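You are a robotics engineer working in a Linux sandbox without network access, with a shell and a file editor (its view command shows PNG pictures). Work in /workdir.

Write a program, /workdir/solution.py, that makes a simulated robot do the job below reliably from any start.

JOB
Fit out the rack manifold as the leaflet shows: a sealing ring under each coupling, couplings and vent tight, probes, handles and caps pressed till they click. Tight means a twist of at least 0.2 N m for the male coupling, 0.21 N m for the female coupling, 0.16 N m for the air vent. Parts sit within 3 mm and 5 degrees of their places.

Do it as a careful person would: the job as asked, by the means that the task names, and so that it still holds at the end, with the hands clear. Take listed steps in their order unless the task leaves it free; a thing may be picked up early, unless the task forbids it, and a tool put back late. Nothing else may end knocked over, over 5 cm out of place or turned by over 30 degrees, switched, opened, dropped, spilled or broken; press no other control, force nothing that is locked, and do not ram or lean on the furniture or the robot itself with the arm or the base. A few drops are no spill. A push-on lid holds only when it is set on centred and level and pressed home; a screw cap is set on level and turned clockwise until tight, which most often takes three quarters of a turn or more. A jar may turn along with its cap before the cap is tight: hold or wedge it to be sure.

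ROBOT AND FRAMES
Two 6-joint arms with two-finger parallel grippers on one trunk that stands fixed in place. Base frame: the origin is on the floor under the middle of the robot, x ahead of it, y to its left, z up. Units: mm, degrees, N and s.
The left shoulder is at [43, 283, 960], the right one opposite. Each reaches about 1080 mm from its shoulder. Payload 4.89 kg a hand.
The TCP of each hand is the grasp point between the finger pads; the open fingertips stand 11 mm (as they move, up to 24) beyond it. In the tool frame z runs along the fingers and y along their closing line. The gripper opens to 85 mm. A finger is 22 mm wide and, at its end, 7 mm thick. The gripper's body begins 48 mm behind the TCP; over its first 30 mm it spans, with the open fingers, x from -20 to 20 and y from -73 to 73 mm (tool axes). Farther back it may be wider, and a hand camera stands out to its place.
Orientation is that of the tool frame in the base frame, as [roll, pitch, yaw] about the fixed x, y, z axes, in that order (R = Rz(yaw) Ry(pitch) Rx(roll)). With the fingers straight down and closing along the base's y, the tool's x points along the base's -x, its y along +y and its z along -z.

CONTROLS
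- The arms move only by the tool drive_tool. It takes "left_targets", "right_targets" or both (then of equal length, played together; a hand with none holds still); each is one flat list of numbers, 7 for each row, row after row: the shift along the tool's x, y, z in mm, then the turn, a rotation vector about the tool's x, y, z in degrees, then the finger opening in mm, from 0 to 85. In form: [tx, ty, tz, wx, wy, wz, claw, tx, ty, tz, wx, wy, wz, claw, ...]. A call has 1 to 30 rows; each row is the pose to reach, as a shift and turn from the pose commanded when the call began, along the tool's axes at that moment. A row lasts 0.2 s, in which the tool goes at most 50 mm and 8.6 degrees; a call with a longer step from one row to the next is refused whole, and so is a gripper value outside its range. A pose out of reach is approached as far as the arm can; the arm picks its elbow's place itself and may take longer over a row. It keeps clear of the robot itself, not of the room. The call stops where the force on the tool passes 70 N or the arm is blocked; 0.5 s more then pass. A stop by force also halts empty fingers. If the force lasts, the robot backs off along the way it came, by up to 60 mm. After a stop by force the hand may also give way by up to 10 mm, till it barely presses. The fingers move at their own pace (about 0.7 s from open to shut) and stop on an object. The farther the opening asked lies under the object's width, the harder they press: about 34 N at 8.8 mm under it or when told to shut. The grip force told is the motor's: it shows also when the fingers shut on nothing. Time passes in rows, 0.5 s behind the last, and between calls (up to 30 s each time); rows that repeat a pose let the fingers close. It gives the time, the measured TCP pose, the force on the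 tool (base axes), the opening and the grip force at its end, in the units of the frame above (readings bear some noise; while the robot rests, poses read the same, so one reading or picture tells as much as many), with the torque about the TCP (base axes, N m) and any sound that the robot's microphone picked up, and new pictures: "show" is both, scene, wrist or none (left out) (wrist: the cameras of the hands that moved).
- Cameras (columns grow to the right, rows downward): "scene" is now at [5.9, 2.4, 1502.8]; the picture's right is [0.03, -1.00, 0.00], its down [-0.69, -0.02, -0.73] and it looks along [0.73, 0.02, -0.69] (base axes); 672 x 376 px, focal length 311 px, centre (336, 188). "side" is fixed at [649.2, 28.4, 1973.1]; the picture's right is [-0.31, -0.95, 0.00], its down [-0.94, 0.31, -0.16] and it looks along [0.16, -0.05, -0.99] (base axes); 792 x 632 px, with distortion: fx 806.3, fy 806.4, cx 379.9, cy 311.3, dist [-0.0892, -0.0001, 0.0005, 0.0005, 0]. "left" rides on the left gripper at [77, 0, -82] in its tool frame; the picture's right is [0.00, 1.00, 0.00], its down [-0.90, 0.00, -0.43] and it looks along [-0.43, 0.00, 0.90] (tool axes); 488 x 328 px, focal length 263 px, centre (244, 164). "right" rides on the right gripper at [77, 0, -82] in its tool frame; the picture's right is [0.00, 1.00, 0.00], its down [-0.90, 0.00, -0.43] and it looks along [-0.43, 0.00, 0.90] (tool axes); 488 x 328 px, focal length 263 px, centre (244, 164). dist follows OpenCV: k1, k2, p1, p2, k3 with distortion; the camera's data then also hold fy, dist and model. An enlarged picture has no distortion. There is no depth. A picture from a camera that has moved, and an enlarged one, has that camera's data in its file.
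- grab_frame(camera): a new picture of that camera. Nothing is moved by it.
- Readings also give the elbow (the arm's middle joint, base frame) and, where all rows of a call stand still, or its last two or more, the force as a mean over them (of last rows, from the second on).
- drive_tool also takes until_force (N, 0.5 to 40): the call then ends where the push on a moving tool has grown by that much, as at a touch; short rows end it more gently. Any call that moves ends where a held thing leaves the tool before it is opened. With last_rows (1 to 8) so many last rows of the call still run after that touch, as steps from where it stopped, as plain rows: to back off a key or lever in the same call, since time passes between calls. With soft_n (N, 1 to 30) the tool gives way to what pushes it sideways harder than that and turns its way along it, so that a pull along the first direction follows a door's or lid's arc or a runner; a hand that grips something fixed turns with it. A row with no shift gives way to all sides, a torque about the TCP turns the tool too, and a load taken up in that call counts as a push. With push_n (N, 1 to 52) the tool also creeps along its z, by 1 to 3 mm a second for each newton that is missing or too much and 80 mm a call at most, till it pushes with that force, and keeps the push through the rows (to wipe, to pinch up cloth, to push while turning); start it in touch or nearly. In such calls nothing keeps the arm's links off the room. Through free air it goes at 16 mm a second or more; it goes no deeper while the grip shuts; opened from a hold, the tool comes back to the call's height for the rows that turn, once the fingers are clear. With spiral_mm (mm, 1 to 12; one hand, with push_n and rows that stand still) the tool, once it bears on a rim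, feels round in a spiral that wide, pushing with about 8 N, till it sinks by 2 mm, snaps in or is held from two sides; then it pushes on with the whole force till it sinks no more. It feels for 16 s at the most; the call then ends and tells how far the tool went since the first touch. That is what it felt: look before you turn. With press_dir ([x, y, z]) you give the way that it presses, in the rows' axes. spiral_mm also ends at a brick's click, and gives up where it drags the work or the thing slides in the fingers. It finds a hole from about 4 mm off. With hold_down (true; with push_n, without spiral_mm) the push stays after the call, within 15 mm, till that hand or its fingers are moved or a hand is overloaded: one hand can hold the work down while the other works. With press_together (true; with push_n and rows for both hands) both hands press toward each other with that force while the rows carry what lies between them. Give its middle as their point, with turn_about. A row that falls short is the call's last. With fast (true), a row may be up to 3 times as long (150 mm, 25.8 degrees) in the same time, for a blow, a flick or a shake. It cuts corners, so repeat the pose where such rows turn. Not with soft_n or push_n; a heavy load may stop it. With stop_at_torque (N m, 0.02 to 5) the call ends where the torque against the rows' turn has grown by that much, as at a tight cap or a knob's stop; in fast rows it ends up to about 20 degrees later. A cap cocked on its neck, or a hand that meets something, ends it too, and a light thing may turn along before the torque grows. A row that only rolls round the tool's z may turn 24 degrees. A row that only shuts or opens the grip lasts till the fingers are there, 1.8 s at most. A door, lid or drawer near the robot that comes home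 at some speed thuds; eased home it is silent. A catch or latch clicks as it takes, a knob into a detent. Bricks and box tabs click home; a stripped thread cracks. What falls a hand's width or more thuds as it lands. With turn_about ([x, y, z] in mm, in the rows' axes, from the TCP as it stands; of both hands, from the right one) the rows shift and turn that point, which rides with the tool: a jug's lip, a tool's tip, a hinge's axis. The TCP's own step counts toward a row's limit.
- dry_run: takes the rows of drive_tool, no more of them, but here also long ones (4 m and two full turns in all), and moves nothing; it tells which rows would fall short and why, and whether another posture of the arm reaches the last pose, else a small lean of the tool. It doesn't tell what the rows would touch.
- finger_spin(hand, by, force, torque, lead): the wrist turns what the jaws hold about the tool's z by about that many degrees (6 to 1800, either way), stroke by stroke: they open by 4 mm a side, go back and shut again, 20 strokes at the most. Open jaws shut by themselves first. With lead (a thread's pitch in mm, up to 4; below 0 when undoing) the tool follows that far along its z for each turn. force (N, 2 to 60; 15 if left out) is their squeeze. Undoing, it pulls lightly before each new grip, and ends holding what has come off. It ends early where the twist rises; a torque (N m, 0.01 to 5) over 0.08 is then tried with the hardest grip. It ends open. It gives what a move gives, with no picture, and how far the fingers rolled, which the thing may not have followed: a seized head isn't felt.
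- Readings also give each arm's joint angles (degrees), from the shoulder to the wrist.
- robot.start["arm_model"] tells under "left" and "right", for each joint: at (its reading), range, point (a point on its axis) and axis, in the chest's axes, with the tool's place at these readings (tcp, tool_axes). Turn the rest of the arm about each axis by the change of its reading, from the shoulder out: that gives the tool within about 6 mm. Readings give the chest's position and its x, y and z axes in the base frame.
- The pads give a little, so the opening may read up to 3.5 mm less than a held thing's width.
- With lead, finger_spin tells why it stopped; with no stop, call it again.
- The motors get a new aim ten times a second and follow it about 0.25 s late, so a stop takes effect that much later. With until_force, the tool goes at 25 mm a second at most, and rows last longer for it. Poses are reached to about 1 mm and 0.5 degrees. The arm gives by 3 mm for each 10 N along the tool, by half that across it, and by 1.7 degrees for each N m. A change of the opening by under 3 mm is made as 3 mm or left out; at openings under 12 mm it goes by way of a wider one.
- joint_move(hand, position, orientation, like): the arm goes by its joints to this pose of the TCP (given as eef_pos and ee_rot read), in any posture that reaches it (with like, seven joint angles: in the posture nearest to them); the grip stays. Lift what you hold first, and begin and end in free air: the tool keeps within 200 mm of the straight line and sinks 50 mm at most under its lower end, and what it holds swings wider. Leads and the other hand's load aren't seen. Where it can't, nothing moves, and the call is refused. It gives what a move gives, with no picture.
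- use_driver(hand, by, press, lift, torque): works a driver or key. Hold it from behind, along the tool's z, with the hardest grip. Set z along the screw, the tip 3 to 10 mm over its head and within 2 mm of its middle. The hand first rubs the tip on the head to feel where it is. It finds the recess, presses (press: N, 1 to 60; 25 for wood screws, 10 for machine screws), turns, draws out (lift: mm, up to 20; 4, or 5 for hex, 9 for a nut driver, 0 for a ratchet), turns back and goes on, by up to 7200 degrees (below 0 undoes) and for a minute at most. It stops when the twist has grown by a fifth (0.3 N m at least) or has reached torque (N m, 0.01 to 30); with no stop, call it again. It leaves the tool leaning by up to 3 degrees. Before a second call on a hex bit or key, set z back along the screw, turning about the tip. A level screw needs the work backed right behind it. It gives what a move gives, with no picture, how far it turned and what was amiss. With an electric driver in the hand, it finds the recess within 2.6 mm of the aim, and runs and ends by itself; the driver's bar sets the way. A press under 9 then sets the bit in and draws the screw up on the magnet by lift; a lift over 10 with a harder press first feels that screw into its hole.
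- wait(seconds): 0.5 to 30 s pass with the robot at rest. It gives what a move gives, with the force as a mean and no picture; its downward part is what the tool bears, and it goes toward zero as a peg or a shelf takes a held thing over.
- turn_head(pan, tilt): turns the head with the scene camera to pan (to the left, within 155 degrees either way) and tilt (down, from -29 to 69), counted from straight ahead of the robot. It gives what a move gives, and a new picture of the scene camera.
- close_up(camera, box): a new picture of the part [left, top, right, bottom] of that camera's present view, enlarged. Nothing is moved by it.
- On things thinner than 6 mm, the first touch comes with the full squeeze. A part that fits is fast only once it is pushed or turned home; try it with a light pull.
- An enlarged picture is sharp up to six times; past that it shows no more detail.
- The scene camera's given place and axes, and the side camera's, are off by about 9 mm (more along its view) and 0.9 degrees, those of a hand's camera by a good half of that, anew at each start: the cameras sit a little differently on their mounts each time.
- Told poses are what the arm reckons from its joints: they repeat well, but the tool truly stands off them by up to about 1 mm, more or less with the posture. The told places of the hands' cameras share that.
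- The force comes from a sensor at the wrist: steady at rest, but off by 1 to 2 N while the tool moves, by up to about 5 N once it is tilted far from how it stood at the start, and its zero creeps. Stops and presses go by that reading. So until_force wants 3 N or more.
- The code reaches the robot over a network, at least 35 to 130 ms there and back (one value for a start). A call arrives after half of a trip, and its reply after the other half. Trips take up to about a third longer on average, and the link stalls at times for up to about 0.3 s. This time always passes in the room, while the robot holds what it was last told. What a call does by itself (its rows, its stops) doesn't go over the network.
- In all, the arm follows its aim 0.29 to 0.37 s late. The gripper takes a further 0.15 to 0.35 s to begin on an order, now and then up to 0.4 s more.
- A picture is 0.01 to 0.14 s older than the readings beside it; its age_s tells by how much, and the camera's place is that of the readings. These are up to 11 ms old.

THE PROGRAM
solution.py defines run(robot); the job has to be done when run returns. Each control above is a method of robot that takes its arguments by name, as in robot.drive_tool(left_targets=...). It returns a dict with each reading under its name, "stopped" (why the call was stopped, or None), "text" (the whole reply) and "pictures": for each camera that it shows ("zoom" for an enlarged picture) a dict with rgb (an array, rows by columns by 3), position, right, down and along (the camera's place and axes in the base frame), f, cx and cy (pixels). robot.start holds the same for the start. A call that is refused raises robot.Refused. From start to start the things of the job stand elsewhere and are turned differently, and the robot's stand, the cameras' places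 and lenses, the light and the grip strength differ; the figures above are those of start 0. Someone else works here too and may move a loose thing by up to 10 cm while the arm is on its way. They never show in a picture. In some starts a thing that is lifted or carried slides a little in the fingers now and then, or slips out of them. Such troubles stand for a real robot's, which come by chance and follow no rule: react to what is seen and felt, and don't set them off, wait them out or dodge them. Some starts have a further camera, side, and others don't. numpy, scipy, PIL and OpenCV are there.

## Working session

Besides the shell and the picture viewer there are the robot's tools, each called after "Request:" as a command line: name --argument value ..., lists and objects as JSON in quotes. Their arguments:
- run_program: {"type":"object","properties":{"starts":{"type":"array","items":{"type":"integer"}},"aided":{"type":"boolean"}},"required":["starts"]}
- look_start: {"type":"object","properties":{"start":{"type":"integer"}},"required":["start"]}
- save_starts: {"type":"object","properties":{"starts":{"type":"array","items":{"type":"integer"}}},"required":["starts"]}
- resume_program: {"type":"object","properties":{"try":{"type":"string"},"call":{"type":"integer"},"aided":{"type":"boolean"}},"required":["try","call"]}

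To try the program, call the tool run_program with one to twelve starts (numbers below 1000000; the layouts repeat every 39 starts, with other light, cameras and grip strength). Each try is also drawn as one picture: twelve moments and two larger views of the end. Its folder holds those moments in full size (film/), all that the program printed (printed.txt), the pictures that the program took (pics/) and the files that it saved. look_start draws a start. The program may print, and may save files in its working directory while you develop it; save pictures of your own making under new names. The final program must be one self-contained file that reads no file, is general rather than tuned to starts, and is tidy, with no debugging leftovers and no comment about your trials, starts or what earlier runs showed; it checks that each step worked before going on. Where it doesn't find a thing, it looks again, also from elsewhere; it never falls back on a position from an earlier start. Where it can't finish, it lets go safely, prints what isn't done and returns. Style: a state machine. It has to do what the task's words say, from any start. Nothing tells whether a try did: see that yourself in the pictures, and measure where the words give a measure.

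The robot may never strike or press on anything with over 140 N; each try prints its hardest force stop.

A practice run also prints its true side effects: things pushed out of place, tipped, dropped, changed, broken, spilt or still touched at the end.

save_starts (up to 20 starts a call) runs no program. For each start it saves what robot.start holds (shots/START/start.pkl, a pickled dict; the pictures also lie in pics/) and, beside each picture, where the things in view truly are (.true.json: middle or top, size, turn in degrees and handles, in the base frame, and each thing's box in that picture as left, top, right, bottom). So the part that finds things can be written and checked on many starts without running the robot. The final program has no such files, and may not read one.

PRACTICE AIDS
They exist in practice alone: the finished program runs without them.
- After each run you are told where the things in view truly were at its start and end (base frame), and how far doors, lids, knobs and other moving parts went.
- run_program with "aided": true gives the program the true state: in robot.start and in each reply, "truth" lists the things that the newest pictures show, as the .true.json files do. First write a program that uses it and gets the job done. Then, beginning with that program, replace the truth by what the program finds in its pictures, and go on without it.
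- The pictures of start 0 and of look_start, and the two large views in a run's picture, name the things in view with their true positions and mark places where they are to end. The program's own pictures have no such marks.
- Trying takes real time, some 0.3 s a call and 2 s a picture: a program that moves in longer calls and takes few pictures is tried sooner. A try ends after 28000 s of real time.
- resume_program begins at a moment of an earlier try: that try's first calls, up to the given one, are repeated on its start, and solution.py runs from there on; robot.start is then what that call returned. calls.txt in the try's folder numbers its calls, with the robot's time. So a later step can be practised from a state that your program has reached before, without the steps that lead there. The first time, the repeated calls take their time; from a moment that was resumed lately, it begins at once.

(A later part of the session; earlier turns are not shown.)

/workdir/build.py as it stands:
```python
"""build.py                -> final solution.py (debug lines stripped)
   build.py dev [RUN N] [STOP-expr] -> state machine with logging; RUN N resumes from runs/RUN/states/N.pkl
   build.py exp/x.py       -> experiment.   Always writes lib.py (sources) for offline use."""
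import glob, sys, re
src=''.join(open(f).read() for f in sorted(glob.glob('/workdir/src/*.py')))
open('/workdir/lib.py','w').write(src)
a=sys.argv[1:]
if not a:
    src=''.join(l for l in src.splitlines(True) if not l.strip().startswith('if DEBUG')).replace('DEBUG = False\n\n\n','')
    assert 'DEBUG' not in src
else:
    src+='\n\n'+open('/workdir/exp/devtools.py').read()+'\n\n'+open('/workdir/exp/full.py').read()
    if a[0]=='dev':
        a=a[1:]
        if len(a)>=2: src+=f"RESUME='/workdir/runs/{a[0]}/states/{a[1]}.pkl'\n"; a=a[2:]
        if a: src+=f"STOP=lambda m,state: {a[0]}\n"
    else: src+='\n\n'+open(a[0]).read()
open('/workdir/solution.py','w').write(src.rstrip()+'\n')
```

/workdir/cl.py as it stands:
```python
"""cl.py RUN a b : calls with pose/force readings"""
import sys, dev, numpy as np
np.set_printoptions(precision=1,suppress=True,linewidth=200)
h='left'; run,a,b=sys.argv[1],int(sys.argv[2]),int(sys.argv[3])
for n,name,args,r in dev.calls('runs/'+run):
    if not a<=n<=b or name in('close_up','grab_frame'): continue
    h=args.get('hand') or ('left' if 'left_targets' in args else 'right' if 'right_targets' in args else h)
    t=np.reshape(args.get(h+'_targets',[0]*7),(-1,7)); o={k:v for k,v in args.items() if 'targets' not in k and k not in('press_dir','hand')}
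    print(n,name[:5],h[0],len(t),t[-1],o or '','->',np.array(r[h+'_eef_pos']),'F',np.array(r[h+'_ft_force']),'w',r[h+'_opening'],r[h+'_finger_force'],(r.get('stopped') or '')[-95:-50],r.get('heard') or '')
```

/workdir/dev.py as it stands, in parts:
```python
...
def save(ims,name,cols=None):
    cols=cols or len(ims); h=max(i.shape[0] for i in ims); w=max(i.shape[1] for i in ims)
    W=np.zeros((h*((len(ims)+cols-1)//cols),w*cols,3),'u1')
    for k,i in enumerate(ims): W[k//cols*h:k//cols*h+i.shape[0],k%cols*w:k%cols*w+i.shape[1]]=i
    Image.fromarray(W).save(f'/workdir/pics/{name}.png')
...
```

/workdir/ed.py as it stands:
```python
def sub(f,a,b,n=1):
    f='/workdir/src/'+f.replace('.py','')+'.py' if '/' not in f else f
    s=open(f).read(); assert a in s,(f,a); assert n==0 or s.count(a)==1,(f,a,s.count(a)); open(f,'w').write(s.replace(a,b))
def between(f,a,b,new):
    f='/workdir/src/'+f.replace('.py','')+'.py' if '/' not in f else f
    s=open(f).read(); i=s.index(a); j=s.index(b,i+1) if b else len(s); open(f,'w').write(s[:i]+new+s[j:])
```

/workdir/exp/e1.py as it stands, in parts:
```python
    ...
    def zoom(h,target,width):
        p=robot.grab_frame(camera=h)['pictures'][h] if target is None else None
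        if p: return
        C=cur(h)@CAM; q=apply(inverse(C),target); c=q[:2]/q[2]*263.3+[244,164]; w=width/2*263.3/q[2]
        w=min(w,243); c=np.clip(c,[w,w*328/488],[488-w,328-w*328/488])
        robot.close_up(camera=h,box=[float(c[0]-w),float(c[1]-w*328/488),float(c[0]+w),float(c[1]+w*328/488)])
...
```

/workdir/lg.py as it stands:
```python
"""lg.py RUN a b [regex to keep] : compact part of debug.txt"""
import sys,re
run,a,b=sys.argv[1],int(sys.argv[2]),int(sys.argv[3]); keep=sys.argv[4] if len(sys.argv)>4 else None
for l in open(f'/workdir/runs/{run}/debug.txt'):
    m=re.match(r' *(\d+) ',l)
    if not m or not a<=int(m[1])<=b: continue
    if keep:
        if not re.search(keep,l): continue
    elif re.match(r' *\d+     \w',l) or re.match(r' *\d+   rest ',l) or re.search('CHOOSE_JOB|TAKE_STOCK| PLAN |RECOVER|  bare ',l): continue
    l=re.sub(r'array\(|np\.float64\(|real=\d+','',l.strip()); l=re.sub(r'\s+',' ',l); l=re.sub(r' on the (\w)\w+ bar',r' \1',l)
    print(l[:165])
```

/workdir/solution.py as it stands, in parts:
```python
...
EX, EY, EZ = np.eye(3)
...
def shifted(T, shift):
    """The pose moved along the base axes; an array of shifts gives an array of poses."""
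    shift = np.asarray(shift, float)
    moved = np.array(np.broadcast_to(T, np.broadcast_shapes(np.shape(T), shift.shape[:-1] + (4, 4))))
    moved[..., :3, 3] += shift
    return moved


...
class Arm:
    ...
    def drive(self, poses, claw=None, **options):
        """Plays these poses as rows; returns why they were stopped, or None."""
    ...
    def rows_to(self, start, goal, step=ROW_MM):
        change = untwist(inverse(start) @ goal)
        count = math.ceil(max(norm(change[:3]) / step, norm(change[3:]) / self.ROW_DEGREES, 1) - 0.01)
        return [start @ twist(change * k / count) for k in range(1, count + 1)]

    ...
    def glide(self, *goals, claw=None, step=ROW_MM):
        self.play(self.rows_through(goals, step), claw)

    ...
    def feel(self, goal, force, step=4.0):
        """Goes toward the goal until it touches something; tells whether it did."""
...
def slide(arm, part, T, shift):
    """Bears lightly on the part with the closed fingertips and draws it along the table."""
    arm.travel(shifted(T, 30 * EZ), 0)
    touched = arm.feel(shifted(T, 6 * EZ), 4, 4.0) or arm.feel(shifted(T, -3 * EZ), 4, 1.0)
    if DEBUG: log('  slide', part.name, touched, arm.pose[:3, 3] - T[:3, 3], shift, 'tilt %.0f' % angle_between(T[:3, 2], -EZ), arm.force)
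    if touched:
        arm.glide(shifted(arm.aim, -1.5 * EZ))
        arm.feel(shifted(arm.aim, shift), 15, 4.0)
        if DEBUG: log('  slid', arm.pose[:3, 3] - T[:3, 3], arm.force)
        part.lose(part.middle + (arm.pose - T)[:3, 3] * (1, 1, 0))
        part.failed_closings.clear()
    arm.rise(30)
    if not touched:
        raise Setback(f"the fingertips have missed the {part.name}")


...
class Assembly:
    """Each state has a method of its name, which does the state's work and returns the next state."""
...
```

```bash
cd /workdir && cat src/n_machine.py
```

```text
# ---------------------------------------------------------------------------
# The state machine
# ---------------------------------------------------------------------------

State = enum.Enum("State", "SPOT_MANIFOLD CALIBRATE SURVEY TAKE_STOCK FEEL_TABLE "
                           "CHOOSE_JOB SHIFT_MANIFOLD LOCATE SEARCH PLAN SLIDE_PART MOVE_PART FIT "
                           "CHECK_RING FEEL_PLACE FEEL_SEAT SCREW PRESS CHECK_HOME "
                           "RECOVER FINISH END")


class Assembly:
    """Each state has a method of its name, which does the state's work and returns the next state."""

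    JOB_SETBACKS, JOB_MOVES, JOB_TRIES, ALL_SETBACKS = 12, 24, 3, 40

    def __init__(self, robot):
        self.link, self.world, self.jobs = Link(robot), World(), make_jobs()
        self.arms = [Arm(self.link, name, self.world) for name in ("left", "right")]
        self.head = Camera(self.link, "scene")
        self.arm, self.job, self.part, self.pick = self.arms[0], None, None, None
        self.findings, self.surveyed, self.levelled, self.trapped = {}, False, False, None
        self.views, self.visited, self.failed_drags = [], [], collections.deque(maxlen=3)
        self.setbacks = self.failed_recoveries = 0

    def run(self):
        """Whatever goes wrong leads on through RECOVER or FINISH, so that the hands never stay on the work."""
        state = State.SPOT_MANIFOLD
        while state is not State.END:
            if DEBUG: trace(self, state)
            try:
                state = getattr(self, state.name.lower())()
            except Setback as setback:
                state = self.set_back(state, setback)
            except Exception as error:
                if DEBUG: log('CRASH', __import__('traceback').format_exc())
                state = self.set_back(state, Upset(f"{state.name} ended with {error!r}"))

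    def set_back(self, state, setback):
        print(f"Setback: {setback}.")
        if DEBUG: log('SETBACK', state.name, self.job, '|', setback)
        self.setbacks += 1
        self.failed_recoveries = self.failed_recoveries + 1 if state is State.RECOVER else 0
        if self.job:
            self.job.setbacks += 1
        if isinstance(setback, Upset) or (self.job and self.job.setbacks % 3 == 0):
            self.surveyed = False
        return State.RECOVER if self.setbacks < self.ALL_SETBACKS and self.failed_recoveries < 5 else State.FINISH

    def use(self, arm):
        """Makes this the working arm, with the other one out of its way."""
        for other in self.arms:
            if other is not arm:
                self.arm = other
                other.park()
        self.arm = arm
        return arm

    def nearest_arms(self, point):
        """The arms, the one that is better placed for this point first."""
        return sorted(self.arms, key=lambda arm: arm.span(point) - 40 * (arm is self.arm))

    def fitters(self, job):
        place = self.world.place(job.port)
        return [arm for arm in self.nearest_arms(place) if spare_reach(arm, place) > 8]

    def use_fitter(self, job):
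        return self.use(self.arm if self.arm in self.fitters(job) else self.fitters(job)[0])

    def candidates(self, job):
        return [part for part in self.world.loose() if (part.kind, part.colour) == (job.kind, job.colour)]

    def missing(self, job):
        return [part for part in self.candidates(job) if part.pose is None]

    def spots(self):
        """Free spots from which the present job's part can go on to its place."""
        fitters = self.fitters(self.job) if self.job else []
        return free_spots([self.arm] + (fitters[:1] if self.arm not in fitters else []), self.part)

    def wide_views(self):
        """Views of the table, first from the head turned several ways, then from above by each hand."""
        middle = np.r_[self.world.AREA.mean(0), self.world.level + BAR_TOP]
        yield self.head.close_up(middle, 460)
        for pan, aside in ((20, 300), (-20, -300), (0, 0)):
            self.link.call("turn_head", pan=pan, tilt=45)
            self.head.whole = self.head.picture()
            yield self.head.close_up(middle + aside * EY, 460)
        for arm in self.arms:
            yield self.use(arm).look(middle + 80 * arm.sign * EY, 400, 500)

    def spot_manifold(self):
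        """Looks until one view shows the manifold plainly; failing that, the best view counts."""
        for arm in self.arms:
            arm.park()
        results = []
        for view in self.wide_views():
            results.append(spot_manifold(self.world, view))
            if DEBUG: log('  scene score %.2f' % results[-1][1])
            if results[-1][1] > 0.6:
                break
        T, score = max(results, key=lambda result: result[1])
        if score < 0.3:
            raise Setback("the manifold is not in sight")
        self.world.move_manifold(T)
        return State.CALIBRATE if len(self.findings) < 2 else State.SURVEY

    def calibrate(self):
        for arm in self.arms:
            if arm not in self.findings:
                self.findings[arm] = calibrate(self.use(arm))
        reconcile(self.world, self.findings)
        return State.SURVEY

    def survey(self):
        world = self.world
        if world.fixtures:
            find_manifold(self.use(self.nearest_arms(world.manifold.middle)[0]))
        arms = sorted(self.arms, key=lambda arm: arm is not self.arm)
        self.views, self.visited = [view for arm in arms for view in overview(self.use(arm))], []
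        find_fixtures(world, self.views)
        if DEBUG: log('  fixtures', [(f.name, f.pose[:2, 3].round(), round(bearing(f.pose[:3, 0]))) for f in world.fixtures])
        self.surveyed = True
        if self.job:
            self.job.maybe_taken = True
        return State.TAKE_STOCK

    def take_stock(self):
        """Inspects the places where the last wide views show something of a missing part's colour."""
        spots = [spot for spot in leads(self.world, self.views) if all(norm(spot - old) > 25 for old in self.visited)]
        if not spots or len(self.visited) > 30:
            if DEBUG: stock(self)
            return State.CHOOSE_JOB if self.levelled else State.FEEL_TABLE
        spot = min(spots[:8], key=lambda p: (self.nearest_arms(p)[0] is not self.arm, norm(p - self.arm.aim[:3, 3])))
        self.visited.append(spot)
        inspect(self.use(self.nearest_arms(spot)[0]), spot)
        return State.TAKE_STOCK

    def feel_table(self):
        self.levelled = True
        for arm in sorted(self.arms, key=lambda arm: arm is not self.arm):
            for spot, _ in free_spots([arm], None)[:1]:
                touch_table(self.use(arm), spot)
        return State.CHOOSE_JOB

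    def open_jobs(self):
        return [job for job in self.jobs if not job.done and job.setbacks < self.JOB_SETBACKS]

    def choose_job(self):
        self.job = job = next((job for job in self.open_jobs() if job.needs is None or job.needs.done), None)
        if job is None:
            return State.FINISH
        if job.part is None and job.maybe_taken and job.kind not in RINGS and self.missing(job) and self.fitters(job):
            return State.FEEL_PLACE
        lost = [part for part in self.world.loose() if part.pose is None and part.last_seen is not None]
        if lost and job.moves < self.JOB_MOVES / 2:
            self.part, job.moves = lost[0], job.moves + 0.5
            return State.SEARCH
        if not all(self.fitters(other) for other in self.open_jobs()) and (job.setbacks < 3 or not self.fitters(job)):
            self.trapped = None
            return State.SHIFT_MANIFOLD
        if job.part is None:
            return State.LOCATE
        self.use_fitter(job)
        return State.CHECK_RING if job.kind in RINGS else State.FEEL_SEAT

    def shift_manifold(self):
        """Drags the manifold within the arms' reach and off a trapped part, after clearing the way."""
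        world = self.world
        self.count_move()
        drag = plan_drag(self.arms, [job.port for job in self.open_jobs()], self.trapped, self.failed_drags)
        if DEBUG: log('  drag', drag.shift, 'tilt %.0f' % angle_between(drag.tilt[:3, 2], EZ), drag.arm.name, apply(inverse(world.manifold.pose), drag.grip[:3, 3]), [p.name for p in drag.in_the_way])
        world.reserved = [Thing("manifold", world.manifold.shape, shifted(world.manifold.pose, drag.shift))]
        if state := self.clear_away(drag.in_the_way):
            return state
        self.use(drag.arm)
        self.failed_drags.append(apply(inverse(world.manifold.pose), drag.grip[:3, 3]))
        world.reserved, self.job.moves = [], self.job.moves - 0.5
        drag_manifold(drag)
        self.failed_drags.clear()
        if self.trapped:
            self.trapped.failed_closings.clear()
        return State.CHOOSE_JOB

    def count_move(self):
        self.job.moves += 1
        if self.job.moves > self.JOB_MOVES:
            self.job.setbacks = self.JOB_SETBACKS
            raise Setback(f"the {self.job} does not come any nearer to being fitted")

    def locate(self):
        """Chooses a part for the job and measures how it lies now."""
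        job, place = self.job, self.world.place(self.job.port)
        self.part = part = min(self.candidates(job), key=lambda p: math.inf if p.pose is None
                               else norm(p.middle - place) + 1000 * p.times_given_up)
        if part.pose is None:
            return State.SEARCH
        self.count_move()
        inspect(self.use(self.nearest_arms(part.middle)[0]), part.middle)
        if DEBUG: log('  located', part.name, part.pose is not None and (part.middle, part.pose[:3, 2], round(float(part.quality), 2)))
        return State.CHOOSE_JOB if part.pose is None else State.PLAN

    def search(self):
        """Looks for a missing part: round where it was last, then all over the table, then from other sides."""
        job, place = self.job, self.part.last_seen
        job.searches += 1
        self.views, self.visited = [], []
        if place is not None:
            self.part.last_seen, place = None, np.r_[place[:2], self.world.level]
            job.searches -= 1
            arm = self.use(self.nearest_arms(place)[0])
            for _ in range(2):
                self.views.append(arm.look(place, 340, 400, [view.eye for view in self.views]))
        elif job.searches % 2:
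            return State.SURVEY
        elif job.searches < 5:
            for spot in hiding_places(self.world):
                arm, eyes = self.use(self.nearest_arms(spot)[0]), [spot + 300 * EZ] * (job.searches > 2)
                self.views.append(arm.look(spot, 300, 400, eyes))
        else:
            job.setbacks = self.JOB_SETBACKS
            raise Setback(f"the {self.part.name} is nowhere to be seen")
        return State.TAKE_STOCK

    def plan(self):
        """Fits the part if it lies right for that; else stands it up, lays it in the open, or makes room round it."""
        world, job, part = self.world, self.job, self.part
        off = inverse(world.manifold.pose @ job.seat) @ part.pose
        aside, height = (RING_PLAY, 4.0) if job.kind in RINGS else (3.0, job.depth - 1.2)
        if norm(off[:2, 3]) < aside and abs(off[2, 3]) < height and off[2, 2] > 0.995 and job.tries < self.JOB_TRIES:
            job.part, part.seat = part, job.seat @ off
            return State.CHOOSE_JOB
        skin = apply(part.pose, part.shape.skin(6.0))
        is_hemmed_in = world.gaps(skin, [world.manifold], 40.0).min() < 30 and skin[:, 2].min() < world.level + 25
        hides_place = norm(off[:2, 3]) < 20 and job.kind not in RINGS
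        if not is_hemmed_in or len(part.failed_closings) < 2:
            for arm in self.nearest_arms(part.middle):
                self.pick = plan_fitting(arm, job, part) if arm in self.fitters(job) and not hides_place else None
                if self.pick:
                    self.use(arm)
                    return State.FIT
            if self.choose_move():
                return State.MOVE_PART
        gaps = {other: world.gaps(skin, [other], 60.0).min() for other in world.loose()
                if other is not part and other.pose is not None}
        if state := self.clear_away(sorted((other for other in gaps if gaps[other] < 45), key=gaps.get)):
            return state
        if part.pose is None:
            return State.CHOOSE_JOB
        self.part = self.trapped = part
        return State.SHIFT_MANIFOLD if is_hemmed_in else State.SLIDE_PART

    def slide_part(self):
        """Draws a part that no grip gets at away from what is in the way, and nearer to the robot."""
        for arm in self.nearest_arms(self.part.middle):
            if plan := plan_slide(arm, self.part):
                slide(self.use(arm), self.part, *plan)
                return State.CHOOSE_JOB
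        self.part.times_given_up += 1
        raise Setback(f"there is no way to get at the {self.part.name}")

    def choose_move(self):
        """Tells whether it finds an arm and a pick that move the present part to a free spot, upright if possible."""
        working, part = self.arm, self.part
        for as_found, self.arm in itertools.product((False, True), self.nearest_arms(part.middle)):
            spots = self.spots()
            standing = None if as_found or part.kind is PROBE else plan_move(self.arm, part, Rest.STANDING, spots)
            awkward = not standing or standing.cost > 10 + 3 * part.times_laid
            lying = plan_move(self.arm, part, Rest.AS_FOUND if as_found else Rest.LYING, spots) if awkward else None
            if DEBUG: log('  moves', self.arm.name, as_found, standing and round(standing.cost, 1), lying and round(lying.cost, 1))
            self.pick = standing if standing and (not lying or standing.cost < lying.cost + 6) else lying
            if self.pick:
                self.use(self.arm)
                return True
        self.arm = working
        return False

    def clear_away(self, parts):
        """The state that takes the first movable one of these parts to a free spot, or None."""
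        for self.part in (part for part in parts if part.pose is not None):
            inspect(self.use(self.nearest_arms(self.part.middle)[0]), self.part.middle)
            if self.part.pose is None:
                return State.CHOOSE_JOB
            if self.choose_move():
                return State.MOVE_PART
        return None

    def move_part(self):
        take(self.arm, self.part, self.pick)
        set_down(self.arm, self.part, self.pick, self.spots())
        return State.CHOOSE_JOB

    def fit(self):
        """Checks the place and what lies in it, then takes the part there."""
        world, arm, job, part = self.world, self.arm, self.job, self.part
        view = locate_place(arm, job)
        if job.torque and job.needs and find_ring(world, job.needs, view)[1] > RING_PLAY + 1:
            job.needs.done = False
            raise Setback(f"the ring for the {job} is not in its seat")
        if job.kind in RINGS and self.missing(job) and norm(part.middle - world.place(job.port)) > 20:
            if find_ring(world, job, view)[0] is not None:
                job.part = self.missing(job)[0]
                return State.CHECK_RING
        take(arm, part, self.pick)
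        job.maybe_taken, self.link.has_clicked = True, False
        insert(arm, job, part)
        job.part, job.tries = part, 0
        part.seat, held = inverse(self.world.manifold.pose) @ arm.pose @ arm.load.pose, arm.load.pose
        if job.torque and norm(held[:2, 3]) < 1.5 and angle_between(held[:3, 2], -EZ) < 2.5:
            part.pose, arm.load = arm.pose @ held, None
            return State.SCREW
        let_go(arm, part, 2.5 if job.kind in RINGS else 5.0)
        return State.CHECK_RING if job.kind in RINGS else State.FEEL_SEAT

    def give_up_seat(self):
        """From now on the job's part counts as lying loose somewhere near its place."""
        job = self.job
        job.part.lose(self.world.place(job.port))
        job.part, job.maybe_taken = None, False
        raise Setback(f"the {job} does not sit in its place")

    def take_back(self, T):
        """From now on the job's part counts as loose in this pose, to be put in anew."""
        self.count_move()
        self.part, self.job.part = self.job.part, None
        self.part.pose, self.part.seat, self.part.quality = T, None, 0.5

    def accept(self):
        job = self.job
        job.part.seat, job.done, self.link.has_clicked = job.seat, True, False
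        self.world.move_manifold(self.world.manifold.pose)
        print(f"Fitted: the {job}.")
        return State.CHOOSE_JOB

    def check_ring(self):
        """A ring that lies on the lip of its port is taken again."""
        job = self.job
        job.tries += 1
        T, offset = find_ring(self.world, job, locate_place(self.arm, job))
        if T is None:
            self.give_up_seat()
        if offset < RING_PLAY:
            return self.accept()
        self.take_back(shifted(T, (job.depth + 0.5) * EZ))
        return State.PLAN

    def feel_place(self):
        """Feels whether a part that has gone missing sits in the job's place after all."""
        job, part = self.job, self.missing(self.job)[0]
        job.part, job.maybe_taken = part, False
        part.seat, part.pose = job.seat, self.world.manifold.pose @ job.seat
        if touch_top(self.use_fitter(job), job) < ABSENT:
            job.part = None
            part.lose(part.last_seen)
        self.arm.rise(30)
        return State.CHOOSE_JOB

    def feel_seat(self):
        """Touches the part in its place. One that stays on the rim or won't fasten after several tries is taken out."""
        arm, job = self.arm, self.job
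        proud = touch_top(arm, job)
        if proud > job.depth - 1.2:
            arm.press(10)
            arm.rise(8, 8.0)
            proud = touch_top(arm, job)
        if proud < ABSENT:
            arm.rise(30)
            self.give_up_seat()
        if proud > job.depth - 1.2 or job.tries >= self.JOB_TRIES:
            arm.rise(30)
            self.take_back(shifted(self.world.manifold.pose @ job.seat, proud * EZ))
            job.tries, job.maybe_taken = 0, True
            return State.MOVE_PART if self.choose_move() else State.CHOOSE_JOB
        if not job.torque:
            return State.PRESS
        arm.rise(15)
        grip_in_place(arm, job, proud)
        return State.SCREW

    def screw(self):
        self.job.tries += 1
        screw_home(self.arm, self.job)
        return State.CHECK_HOME

    def press(self):
        self.job.tries += 1
        press_home(self.arm, self.job)
        self.arm.rise(6, 6.0)
        if not self.link.has_clicked:
            raise Setback(f"the {self.job} has not clicked")
        return State.CHECK_HOME

    def check_home(self):
        """A part that has clicked or got tight must also stand at the right height."""
        proud = touch_top(self.arm, self.job)
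        self.arm.rise(30)
        if abs(proud) > 2.3:
            self.link.has_clicked = False
            raise Setback(f"the {self.job} is not down in its place")
        return self.accept()

    def recover(self):
        """Gets the hand free and empty, then takes up the work where it stands."""
        arm = self.arm
        if arm.load and not still_holds(arm):
            self.part.lose(arm.pose[:3, 3])
            arm.load = None
        if arm.load and self.failed_recoveries > 1:
            abandon(arm, self.part)
        if arm.room([arm.aim], arm.opening, self.world.known(), arm.load) < 15 or norm(arm.force) > 10:
            arm.feel(arm.over(50), 12, 5.0)
        if arm.load:
            set_down(arm, self.part, self.pick, self.spots())
        return State.CHOOSE_JOB if self.surveyed else State.SPOT_MANIFOLD

    def finish(self):
        """Lets go of whatever is held, takes both hands clear and reports."""
        for arm in sorted(self.arms, key=lambda arm: arm is not self.arm):
            try:
                if arm.load:
                    abandon(arm, self.part)
                arm.park()
            except Exception as error:
                print(f"The {arm.name} arm stays where it is: {error}.")
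        left = [str(job) for job in self.jobs if not job.done]
        print("Not done: " + "; ".join(left) + "." if left else "The manifold is fitted out.")
        return State.END


def run(robot):
    Assembly(robot).run()
```

```bash
cd /workdir && cat > e_tmp.py <<'EOF'
from ed import *
sub('l_handling', '''        arm.glide(shifted(arm.aim, -1.5 * EZ))
        arm.feel(shifted(arm.aim, shift), 15, 4.0)
''', '''        rows = [arm.aim] * 4 + arm.rows_to(arm.aim, shifted(arm.aim, shift), 2.5)
        arm.drive(rows, push_n=7, press_dir=(-arm.aim[2, :3]).tolist())
''')
EOF
python3 e_tmp.py && python3 build.py dev 045_start140 1110 "all(j.done for j in m.jobs[:12])" && python3 -m py_compile solution.py && echo ok
```

```text
ok
```

Request:
resume_program --try "045_start140" --call 1110

```text
start 140: the program ran to its end; ended at 2266 s after 183 calls; force stops 0; side effects: none; picture: runs/047_start140/film.png
truly, at the start (base frame, mm): rack manifold middle [840.0, 17.0, 777.0], turned -90.0 degrees; small sealing ring middle [816.0, 257.0, 761.0], turned -86.0 degrees; large sealing ring middle [812.0, 312.0, 761.0], turned -86.0 degrees; small sealing ring middle [878.0, 262.0, 761.0], turned -86.0 degrees; large sealing ring middle [874.0, 317.0, 761.0], turned -86.0 degrees; male coupling middle [985.0, -375.0, 752.0], turned -99.0 degrees; small dust cap middle [580.0, -214.0, 750.0], turned 156.0 degrees; female coupling middle [825.0, -386.0, 764.0], turned -138.0 degrees; large dust cap middle [729.0, -363.0, 753.0], turned -151.0 degrees; temperature probe middle [970.0, 86.0, 749.0], turned 26.0 degrees; valve handle middle [708.0, 240.0, 747.0], turned -141.0 degrees; male coupling middle [727.0, -295.0, 754.0], turned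 91.0 degrees; small dust cap middle [714.0, -148.0, 750.0], turned 60.0 degrees; female coupling middle [714.0, -14.0, 754.0], turned 164.0 degrees; large dust cap middle [878.0, -315.0, 757.0], turned -26.0 degrees; temperature probe middle [892.0, 373.0, 759.0], turned -35.0 degrees
truly, at the end (base frame, mm): rack manifold middle [701.0, 32.0, 777.0], turned -90.0 degrees; small sealing ring middle [743.0, 60.0, 806.0], turned -134.0 degrees; small sealing ring middle [659.0, 59.0, 806.0], turned -67.0 degrees; male coupling middle [659.0, 59.0, 825.0], turned 5.0 degrees; small dust cap middle [580.0, -214.0, 750.0], turned 156.0 degrees; female coupling middle [660.0, -6.0, 827.0], turned 62.0 degrees; large dust cap middle [729.0, -363.0, 753.0], turned -151.0 degrees; temperature probe middle [744.0, -55.0, 822.0], turned -172.0 degrees; valve handle middle [708.0, 240.0, 747.0], turned -141.0 degrees; male coupling middle [743.0, 60.0, 825.0], turned 129.0 degrees; small dust cap middle [714.0, -148.0, 750.0], turned 60.0 degrees; female coupling middle [744.0, -5.0, 827.0], turned -120.0 degrees; large dust cap middle [878.0, -315.0, 757.0], turned -26.0 degrees; temperature probe middle [660.0, -56.0, 822.0], turned -174.0 degrees; valve handle middle [743.0, 137.0, 812.0], turned 91.0 degrees; air vent middle [744.0, -110.0, 826.0], turned -123.0 degrees
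left: ['blue handle on the supply bar', 'red small cap on the return bar', 'blue small cap on the supply bar'] setbacks 3
```

```bash
cd /workdir && python3 lg.py 047_start140 0 3000 "slid|SETBACK|located|grip |moves" | cut -c1-200 | head -40
```

```text
1120 located red handle ([1013.03, -92.37, 749.06]), [-0.73, 0.21, -0.65]), 0.82)
1120 moves right False None None
1120 moves left False None None
1120 moves right True None None
1120 moves left True None None
1123 slide red handle True [-0.36 -0.19 1.65] [-40. 0. 0.] tilt 36 [-1.8 1.6 1.3]
1124 slid [-38.76 -0.09 -19.75] [0.5 0.7 5.2]
1143 located red handle ([1015.11, -92.77, 748.52]), [-0.83, 0.2 , -0.53]), 0.69)
1143 moves right False None None
1143 moves left False None None
1143 moves right True None None
1143 moves left True None None
1146 slide red handle False [ 0.15 0.65 -1.96] [-40. 0. 0.] tilt 48 [-1.7 1.7 2.8]
1147 SETBACK SLIDE_PART red handle r | the fingertips have missed the red handle
1154 located red handle ([1011.24, -93.14, 749.33]), [-0.77, 0.03, -0.64]), 0.68)
1154 moves right False None None
1154 moves left False None None
1154 moves right True None None
1154 moves left True None None
1157 slide red handle False [ 0.31 0.29 -2.15] [-40. 0. 0.] tilt 36 [-2.1 1.3 1.9]
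1158 SETBACK SLIDE_PART red handle r | the fingertips have missed the red handle
1165 located red handle ([1012.47, -93.24, 748.72]), [-0.97, 0.02, -0.25]), 0.74)
1165 moves right False None 4.8
1167 SETBACK MOVE_PART red handle r | the red handle is not where it was
1231 located red handle ([1012.1 , -93.11, 746.97]), [-1. , 0.03, 0. ]), 0.83)
1231 moves right False 7.2 None
1237 grip red handle width 49.9 of 50 force 41.9 tilt 30 cost 7.2 patch on pad [ 4. 0. -3.] miss [-0.3 -0.33 0.07]
1254 located red handle ([519.2 , -3.39, 751.07]), [-0., -0., 1.]), 0.76)
1263 grip red handle width 15.2 of 15 force 32.4 tilt 0 cost 0.3 patch on pad [ 0. 0. -3.2] miss [ 0.25 -0.19 -0.02]
```

```bash
cd /workdir && cat hv.py | head -30; python3 cl.py 047_start140 1118 1170 | cut -c1-170; ls runs/047_start140/pics | head -60
```

```text
"""hv.py RUN n n n...: pictures at these call numbers, with the in-hand model (yellow=fit) if kept"""
from dev import *
import sys
run='runs/'+sys.argv[1]; ns=[int(a) for a in sys.argv[2:]]
K={}
with open(run+'/keep.pkl','rb') as f:
    while True:
        try: k=pickle.load(f); K[k[1]]=k
        except Exception: break
C=calls(run); fs=sorted([f for f in glob.glob(run+'/pics/*.png') if not os.path.basename(f).startswith('000')],key=lambda f:int(os.path.basename(f).split('_')[0]))
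pic={}; i=0
for n,name,kw,r in C:
    if name=='start': continue
    for c in r.get('pictures',{}):
        while i<len(fs) and not fs[i].endswith(f'_{c}.png'): i+=1
        if i<len(fs): pic[n]=fs[i]; i+=1
ims=[]
for n in ns:
    m=max(k for k in pic if k<=n); im=np.array(Image.open(pic[m]).convert('RGB'))
    if m in K:
        tag,_,d,kind,col,before,T,A=K[m]; v=unpack(dict(d,rgb=im)); p=next(p for p in make_parts() if p.kind.name==kind)
        im=overlay(v,[(p.shape,before)])
    im=cv2.resize(im,(488,328)); cv2.putText(im,str(m),(4,18),0,0.6,(255,255,0),2); ims.append(im)
save(ims,'m1',min(len(ims),4))
1118 drive r 7 [-75.4 -39.8  -4.   -0.   -0.  -30.   85. ]  -> [916.7   0.4 856.3] F [-1.9  1.5  1. ] w 85.1 0.0  
1121 drive r 6 [62.2 73.8 93.9 -1.5  5.4 15.7  0. ]  -> [1008.9  -89.2  815.2] F [-2.3  1.7  0.4] w 0.0 34.7  
1122 drive r 6 [-14.1   0.   19.4   0.    0.    0.    0. ] {'until_force': 4} -> [1008.6  -89.1  791.9] F [-2.1  1.4  1.4] w 0.0 34.5  
1123 drive r 9 [-5.3 -0.   7.3  0.   0.   0.   0. ] {'until_force': 4} -> [1008.7  -89.2  786.8] F [-1.8  1.6  1.3] w 0.0 34.1  much as was asked; the commanded pose now 
1124 drive r 20 [-30.4  13.7 -22.1   0.    0.    0.    0. ] {'push_n': 7} -> [970.3 -89.1 765.4] F [0.5 0.7 5.2] w 0.0 34.5  
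1125 drive r 3 [ 17.6   0.  -24.3   0.    0.    0.    0. ]  -> [969.4 -89.3 791.9] F [-2.2  1.4  0.9] w 0.0 35.2  
1126 drive r 8 [ 106.2  -18.9 -173.    13.7  -17.8   14.8   85. ]  -> [961.1 -65.6 994.2] F [-1.5  1.1  1.5] w 84.9 0.1  
1128 drive r 8 [-108.3  -53.7   35.8  -15.    10.4  -29.8   85. ]  -> [910.6  40.8 949.7] F [-1.7  1.2  0.7] w 84.9 0.0  
1130 drive r 7 [ 7.2 97.7 91.3 -0.3  0.  29.9 85. ]  -> [951.  -70.4 886.4] F [-1.8  1.5  1.1] w 84.9 0.1  
1133 drive r 7 [-75.4 -39.8  -4.   -0.   -0.  -30.   85. ]  -> [916.9   2.7 857.8] F [-1.2  1.   1.1] w 84.9 0.1  
1134 wait r 1 [0 0 0 0 0 0 0] {'seconds': 0.5} -> [916.9   2.6 857.9] F [-1.6  1.   0.8] w 84.9 0.0  
1135 drive r 2 [ 2.  -0.2 -1.   0.   0.   0.  85. ]  -> [918.3   3.3 860.1] F [-1.9  1.4  1.1] w 84.9 0.0  
1138 drive r 5 [ 0.7 68.  -4.3 -0.1 -0.  -0.  85. ]  -> [909.2 -63.5 873. ] F [-1.1  1.7  0.9] w 84.9 0.1  
1141 drive r 8 [ 58.7  49.6  22.2  15.1 -10.2  29.8  85. ]  -> [ 966.  -117.   888.9] F [-1.6  0.8  1.4] w 84.9 0.2  
1144 drive r 18 [  3.5   0.   86.8  18.2 -24.6 111.5   0. ]  -> [1003.8 -106.8  811. ] F [-1.9  2.1  2. ] w 0.0 30.8  
1145 drive r 6 [17.8  0.  16.1  0.   0.   0.   0. ] {'until_force': 4} -> [1003.7 -106.8  787.3] F [-1.6  1.8  2.7] w 0.0 30.7  
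1146 drive r 9 [6.7 0.  6.  0.  0.  0.  0. ] {'until_force': 4} -> [1004.  -106.9  778.7] F [-1.7  1.7  2.8] w 0.0 32.9  
1147 drive r 3 [-22.3   0.  -20.1   0.    0.    0.    0. ]  -> [1003.7 -106.9  808.2] F [-2.   1.2  2.3] w 0.0 30.7  
1148 drive r 10 [-37.2  -0.  -33.5   0.    0.    0.    0. ] {'until_force': 12} -> [1003.8 -106.9  857.9] F [-1.5  1.3  2.5] w 0.0 31.0  
1149 drive r 16 [ -6.3 101.4 -22.4  -0.4  43.3 -83.4  85. ]  -> [929.  -37.6 878.2] F [-1.1  1.3  0.9] w 85.1 0.1  
1152 drive r 9 [ 69.7 -19.9  -3.6  16.  -32.7 -29.   85. ]  -> [968.3 -88.3 913.5] F [-0.5  1.2  2. ] w 85.1 0.1  
1155 drive r 20 [ 30.6  38.3  92.5  21.1  14.1 126.8   0. ]  -> [1007.1  -93.3  816.4] F [-1.8  1.3  1.4] w 0.0 33.4  
1156 drive r 6 [14.1  0.  19.4  0.   0.   0.   0. ] {'until_force': 4} -> [1006.9  -92.9  792. ] F [-2.2  1.5  1.5] w 0.0 33.2  
1157 drive r 9 [5.3 0.  7.3 0.  0.  0.  0. ] {'until_force': 4} -> [1007.1  -93.   783.3] F [-2.1  1.3  1.9] w 0.0 33.0  
1158 drive r 3 [-17.6   0.  -24.3   0.    0.    0.    0. ]  -> [1007.1  -93.   813.1] F [-2.2  1.   1.1] w 0.0 33.1  
1159 drive r 10 [-29.4   0.  -40.5   0.    0.    0.    0. ] {'until_force': 12} -> [1007.1  -93.2  863.4] F [-1.7  1.1  1.1] w 0.0 33.4  
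1160 drive r 17 [-11.9 -54.  -46.5  10.8   7.  109.5  85. ]  -> [1009.1 -149.8  908.2] F [-1.5  1.4  1.1] w 85.1 0.1  
1163 drive r 8 [-67.7 -11.2  28.9  10.2  15.1  29.8  85. ]  -> [1012.5 -212.7  868.2] F [-1.   0.6  2.3] w 85.1 0.1  
1166 drive r 22 [  69.6  -64.3   84.2    8.9  -31.3 -118.1   62. ]  -> [1003.8  -93.3  825.5] F [-1.6  1.7  1.4] w 62.3 0.1  
1168 drive r 29 [ 467.  -521.1 -407.1   -1.    24.4   -0.9   85. ]  -> [ 401.7 -600.9 1011.7] F [-0.1  0.5  1.7] w 85.1 0.0  
1169 wait r 1 [0 0 0 0 0 0 0] {'seconds': 0.5} -> [ 401.7 -600.9 1011.8] F [0.  0.4 1.7] w 85.1 0.2  
1170 drive r 2 [ 1.7  0.2  2.2  0.   0.   0.  85. ]  -> [ 399.7 -600.5 1010.2] F [-0.8  0.9  1.5] w 85.1 0.1  
1176_zoom.json
1176_zoom.png
1177_scene.json
1177_scene.png
1178_left.json
1178_left.png
1179_right.json
1179_right.png
1182_right.json
1182_right.png
1183_zoom.json
1183_zoom.png
1185_right.json
1185_right.png
1186_zoom.json
1186_zoom.png
1193_right.json
1193_right.png
1195_right.json
1195_right.png
1197_right.json
1197_right.png
1198_zoom.json
1198_zoom.png
1202_right.json
1202_right.png
1203_zoom.json
1203_zoom.png
1205_right.json
1205_right.png
1206_zoom.json
1206_zoom.png
1208_right.json
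1208_right.png
1209_zoom.json
1209_zoom.png
1216_right.json
1216_right.png
1217_zoom.json
1217_zoom.png
1219_right.json
1219_right.png
1220_zoom.json
1220_zoom.png
1227_right.json
1227_right.png
1228_zoom.json
1228_zoom.png
1230_right.json
1230_right.png
1231_zoom.json
1231_zoom.png
1233_zoom.json
1233_zoom.png
1237_zoom.json
1237_zoom.png
1238_scene.json
1238_scene.png
1239_scene.json
1239_scene.png
```

```bash
cd /workdir && python3 - <<'EOF'
from PIL import Image
import glob,os
fs=sorted(glob.glob('runs/047_start140/pics/*zoom.png'),key=lambda f:int(os.path.basename(f).split('_')[0]))[:12]
W=Image.new('RGB',(488*4,328*3))
for i,f in enumerate(fs): W.paste(Image.open(f).convert('RGB').resize((488,328)),(488*(i%4),328*(i//4)))
W.resize((1464,738)).save('pics/m1.png'); print([os.path.basename(f) for f in fs])
EOF
```

```text
['1176_zoom.png', '1183_zoom.png', '1186_zoom.png', '1198_zoom.png', '1203_zoom.png', '1206_zoom.png', '1209_zoom.png', '1217_zoom.png', '1220_zoom.png', '1228_zoom.png', '1231_zoom.png', '1233_zoom.png']
```

View /workdir/pics/m1.png

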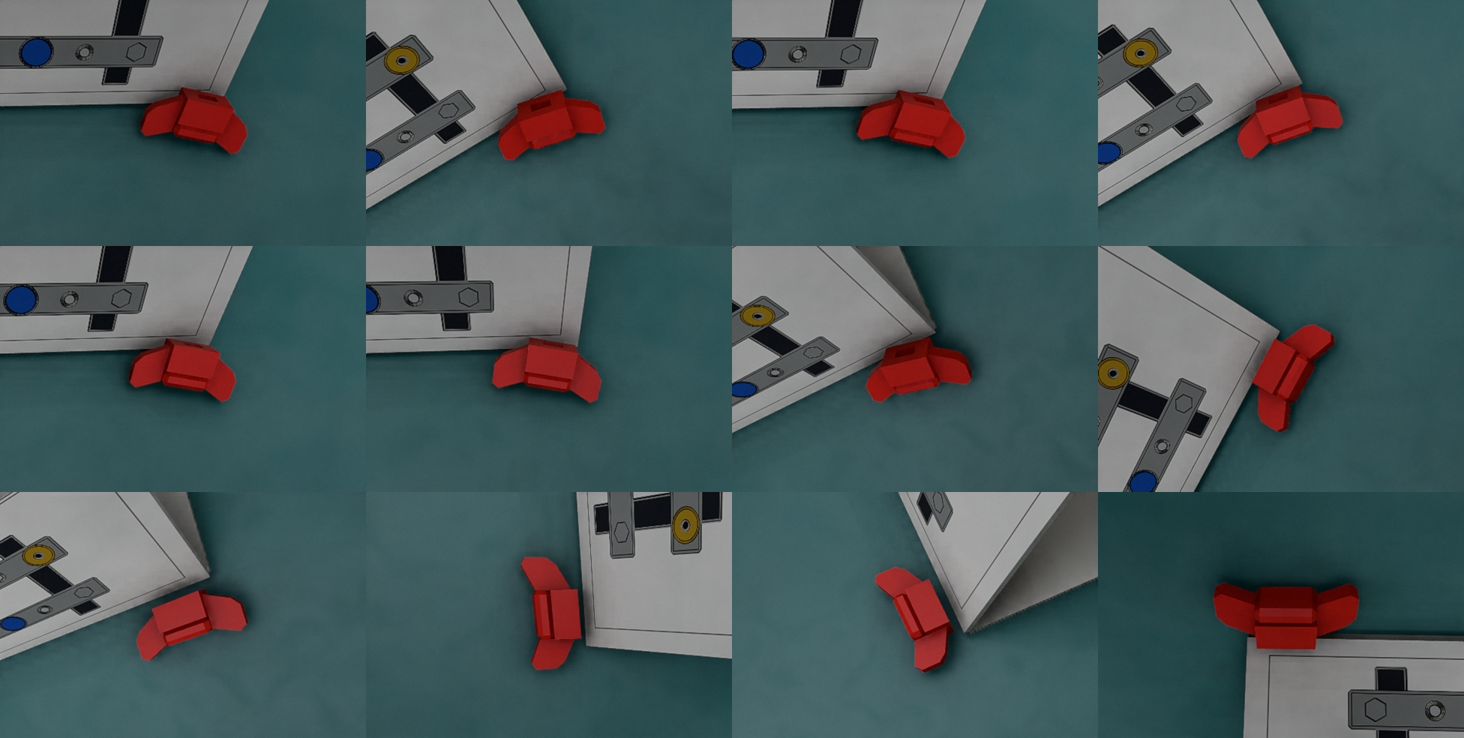

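```bash
cd /workdir && cat exp/full.py; ls runs/042_start103/states | sort -n | awk '$1+0>380 && $1+0<470' | tr '\n' ' '; python3 lg.py 043_start103 420 520 | cut -c1-160 | head -30
```

```text
def keep(tag,view,part,before,T,tool):
    _pickle.dump((tag,_LOG[1]._n,{k:v for k,v in pack(view).items() if k!='rgb'},part.kind.name,part.colour,before,T,tool),_KEEP); _KEEP.flush()
def stock(m):
    for p in m.world.loose(): log('   ',p.name, None if p.pose is None else (p.middle.round(1), p.pose[:3,2], round(float(p.quality),2)))
_last=[None]
def trace(m,state):
    if state is State.TAKE_STOCK and _last[0] is state: return
    _last[0]=state
    log(state.name,m.arm.name,m.job if state in (State.LOCATE,State.FEEL_SEAT) else '','t=%.0f'%m.link.readings['clock'],'real=%.0f'%(_time.time()-_LOG[1]._t))
    if state in (State.CHOOSE_JOB,State.SURVEY,State.RECOVER):
        d=snapshot(m.world,m.arms,_LOG[1]._n); P=m.world.parts
        d['jobs']=[dict(part=j.part and P.index(j.part),done=j.done,setbacks=j.setbacks,moves=j.moves,searches=j.searches,tries=j.tries,maybe_taken=j.maybe_taken) for j in m.jobs]
        d['m']=dict(state=state.name,arm=m.arms.index(m.arm),job=m.job and m.jobs.index(m.job),part=m.part and P.index(m.part),surveyed=m.surveyed,widths=[a.grip_width for a in m.arms],hold=m.pick and m.part.kind.holds.index(m.pick.hold) if m.pick and m.pick.hold in m.part.kind.holds else None)
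        _os.makedirs('states',exist_ok=True); _pickle.dump(d,open(f'states/{d["n"]}.pkl','wb'))
    if STOP and STOP(m,state): raise SystemExit
def resume(m,d):
    restore(d,m.world,m.arms); P=m.world.parts; e=d['m']
    for j,v in zip(m.jobs,d['jobs']): j.__dict__.update(v); j.part=None if v['part'] is None else P[v['part']]; j.setbacks=j.moves=j.searches=0
    m.arm=m.arms[e['arm']]; m.job=None if e['job'] is None else m.jobs[e['job']]; m.part=None if e['part'] is None else P[e['part']]
    m.findings={a:None for a in m.arms}; m.levelled=True; m.surveyed=e['surveyed']
    for a,w in zip(m.arms,e['widths']): a.grip_width=w
    if e['hold'] is not None: m.pick=Pick(m.part.kind.holds[e['hold']],None,EZ,0,None,0)
    return State[e['state']]
STOP=None; RESUME=None; RESPOT=False
def run(robot):
    global _KEEP
    d=_pickle.load(open(RESUME,'rb')) if RESUME else None
    robot=Rec(robot,d['n'] if d else 0); _LOG[:]=open('debug.txt','w'),robot; _KEEP=open('keep.pkl','wb')
    m=Assembly(robot)
    if d:
        first=resume(m,d); real=m.spot_manifold
        def once(): m.spot_manifold=real; return first
        m.spot_manifold=once
    import contextlib,io
    try:
        with contextlib.redirect_stdout(io.StringIO()): m.run()
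    except SystemExit: pass
    if RESPOT:
        M=m.world.manifold.pose.copy(); m.world.move_manifold(shifted(M,np.array([40.,-50,0])))
        try:
            m.spot_manifold(); log('RESPOT head',untwist(inverse(M)@m.world.manifold.pose))
            find_manifold(m.use(m.nearest_arms(m.world.manifold.middle)[0])); log('RESPOT hand',untwist(inverse(M)@m.world.manifold.pose))
            m.arm.park()
        except Setback as e: log('RESPOT failed',e)
    print('left:',[str(j) for j in m.jobs if not j.done][:3],'setbacks',m.setbacks)
397.pkl 428.pkl 434.pkl 440.pkl 455.pkl 432 SPOT_MANIFOLD left t=524 
432 LOCATE left orange large ring r t=524 
438 located orange large ring ([957.85, 20.99, 741.52]), [0., 0., 1.]), 0.92)
438 moves left False None 11.3
438 MOVE_PART left t=532 
440 pre-grasp orange large ring q 0.97 seen 1.00 moved 0.2 turn 0.0
443 support drop 1.7 error 0.2
445 grip orange large ring width 28.8 of 29 force 18.4 tilt 22 cost 11.3 patch on pad [-8.92 -0. -0.19] miss [-0.3 0.41 0.45]
448 in hand orange large ring q 0.57 near 0.96 far 0.96 shift 0.8 [-1.27 0.11 0.33] axis [-1.14 -0.24 -0.45]
450 in hand orange large ring q 0.57 near 0.97 far 0.96 shift 0.8 [-1.47 0.08 0.56] axis [-1.04 -0.13 -0.41]
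452 set down orange large ring False dz -2.4 F [-0.7 -0.4 2.3] tilt 22 [ 479.33 -139.64 768.97]
455 LOCATE left orange large ring r t=558 
461 located orange large ring ([721.89, 294.21, 761.52]), [-0., 0., 1.]), 0.79)
461 FIT left t=564 
463 place orange large ring r [0.15 0. 0. ] q 0.91
465 pre-grasp orange large ring q 0.94 seen 1.00 moved 0.1 turn 0.0
468 support drop 10.5 error 0.1
470 grip orange large ring width 28.8 of 29 force 18.4 tilt 0 cost 0.3 patch on pad [ 0. 0. -2.4] miss [-0.02 -0.08 -0. ]
473 in hand orange large ring q 0.67 near 0.79 far 0.79 shift 0.3 [ 0.14 0.15 -0.65] axis [ 0. -0. -0.]
475 in hand orange large ring q 0.67 near 0.76 far 0.81 shift 0.4 [ 0.15 0.17 -0.84] axis [0. 0. 0.]
477 lowered orange large ring r [-0.2 0.11 -0.45]
480 CHECK_RING left t=595 
482 place orange large ring r [-0.09 -0.01 0. ] q 0.75
482 ring [-0.75 -0.7 0. ] q 0.50
482 LOCATE left orange large ring s t=597 
489 located orange large ring ([ 480.32, -139.36, 741.52]), [ 0., -0., 1.]), 0.92)
489 FIT right t=610 
491 place orange large ring s [0.1 0.06 0. ] q 0.92
493 pre-grasp orange large ring q 0.88 seen 1.00 moved 0.4 turn 0.0
496 support drop 1.8 error 0.2
```

```bash
cd /workdir && python3 build.py dev 042_start103 428 "all(j.done for j in m.jobs[:3])" && cat >> solution.py <<'EOF'
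_cm=Assembly.choose_move; _n=[0]
def _forced(self):
    _n[0]+=1
    return False if _n[0]==1 else _cm(self)
Assembly.choose_move=_forced
EOF
python3 -m py_compile solution.py && echo ok
```

```text
ok
```

Request:
resume_program --try "042_start103" --call 428

```text
start 103: the program ran to its end; ended at 613 s after 65 calls; force stops 0; side effects: none; picture: runs/048_start103/film.png
truly, at the start (base frame, mm): rack manifold middle [790.0, 17.0, 777.0], turned -90.0 degrees; small sealing ring middle [724.0, 239.0, 761.0], turned -89.0 degrees; large sealing ring middle [723.0, 294.0, 761.0], turned -89.0 degrees; small sealing ring middle [786.0, 241.0, 761.0], turned -89.0 degrees; large sealing ring middle [785.0, 296.0, 761.0], turned -89.0 degrees; male coupling middle [659.0, 70.0, 752.0], turned 16.0 degrees; small dust cap middle [951.0, -153.0, 750.0], turned -123.0 degrees; female coupling middle [672.0, -157.0, 754.0], turned -33.0 degrees; large dust cap middle [905.0, -335.0, 754.0], turned 18.0 degrees; temperature probe middle [905.0, 45.0, 749.0], turned 49.0 degrees; valve handle middle [932.0, 252.0, 747.0], turned -31.0 degrees; male coupling middle [796.0, -389.0, 752.0], turned 168.0 degrees; small dust cap middle [934.0, -15.0, 750.0], turned 144.0 degrees; female coupling middle [839.0, -181.0, 761.0], turned 90.0 degrees; large dust cap middle [602.0, -211.0, 747.0], turned -77.0 degrees; temperature probe middle [729.0, 414.0, 749.0], turned -176.0 degrees
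truly, at the end (base frame, mm): rack manifold middle [790.0, 17.0, 777.0], turned -90.0 degrees; small sealing ring middle [748.0, 45.0, 806.0], turned -71.0 degrees; large sealing ring middle [832.0, -20.0, 806.0], turned -50.0 degrees; small sealing ring middle [832.0, 45.0, 806.0], turned -119.0 degrees; large sealing ring middle [481.0, -140.0, 741.0], turned 39.0 degrees; male coupling middle [659.0, 70.0, 752.0], turned 16.0 degrees; small dust cap middle [951.0, -153.0, 750.0], turned -123.0 degrees; female coupling middle [672.0, -157.0, 754.0], turned -33.0 degrees; large dust cap middle [905.0, -335.0, 754.0], turned 18.0 degrees; temperature probe middle [562.0, 179.0, 749.0], turned 143.0 degrees; valve handle middle [932.0, 252.0, 747.0], turned -31.0 degrees; male coupling middle [796.0, -389.0, 752.0], turned 168.0 degrees; small dust cap middle [501.0, -1.0, 750.0], turned -167.0 degrees; female coupling middle [839.0, -181.0, 761.0], turned 90.0 degrees; large dust cap middle [602.0, -211.0, 747.0], turned -77.0 degrees; temperature probe middle [729.0, 414.0, 749.0], turned -176.0 degrees
left: ['orange large ring on the supply bar', 'red male coupling on the return bar', 'blue male coupling on the supply bar'] setbacks 1
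```

```bash
cd /workdir && python3 lg.py 048_start103 420 520 | cut -c1-160 | head -30
```

```text
432 SPOT_MANIFOLD left t=524 
432 LOCATE left orange large ring r t=524 
438 located orange large ring ([957.78, 20.95, 741.52]), [0., 0., 1.]), 0.92)
438 SLIDE_PART left t=532 
441 slide orange large ring False [-0.04 -0.02 -2.5 ] [-37.59 13.68 0. ] tilt 24 [-0.6 -1.2 1.2]
442 SETBACK SLIDE_PART orange large ring r | the fingertips have missed the orange large ring
442 LOCATE left orange large ring r t=540 
448 located orange large ring ([957.73, 21.14, 741.52]), [-0., 0., 1.]), 0.93)
448 moves left False None 11.3
448 MOVE_PART left t=544 
450 pre-grasp orange large ring q 0.96 seen 1.00 moved 0.4 turn 0.0
453 support drop 1.8 error 0.1
456 grip orange large ring width 28.8 of 29 force 18.2 tilt 22 cost 11.3 patch on pad [-8.92 -0. -0.19] miss [0.73 0.01 0.65]
459 in hand orange large ring q 0.78 near 0.97 far 0.97 shift 0.5 [-0.89 0.1 0.39] axis [-0.93 -0.23 -0.36]
461 in hand orange large ring q 0.78 near 0.97 far 0.97 shift 0.5 [-0.91 0.06 0.4 ] axis [-1.16 -0.11 -0.45]
463 set down orange large ring False dz -2.9 F [-0.8 -0.6 2.4] tilt 22 [ 480.22 -139.92 769.16]
466 LOCATE left orange large ring r t=572 
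472 located orange large ring ([721.57, 294.33, 761.52]), [-0., 0., 1.]), 0.78)
472 FIT left t=578 
474 place orange large ring r [ 0.3 -0.16 0. ] q 0.90
476 pre-grasp orange large ring q 0.92 seen 1.00 moved 0.4 turn 0.0
479 support drop 10.4 error 0.0
481 grip orange large ring width 28.4 of 29 force 17.3 tilt 0 cost 0.3 patch on pad [ 0. 0. -2.4] miss [-0.03 0.05 0.2 ]
484 in hand orange large ring q 0.77 near 0.87 far 0.86 shift 0.3 [ 0.17 0.19 -0.66] axis [ 0. -0. 0.]
486 in hand orange large ring q 0.82 near 0.84 far 0.88 shift 0.2 [ 0.12 0.16 -0.27] axis [0. 0. 0.]
488 lowered orange large ring r [ 0.4 -0. -0.45]
491 CHECK_RING left t=610 
493 place orange large ring r [1.02 0.01 0. ] q 0.60
493 ring [-0.26 -0.06 0. ] q 0.70
```

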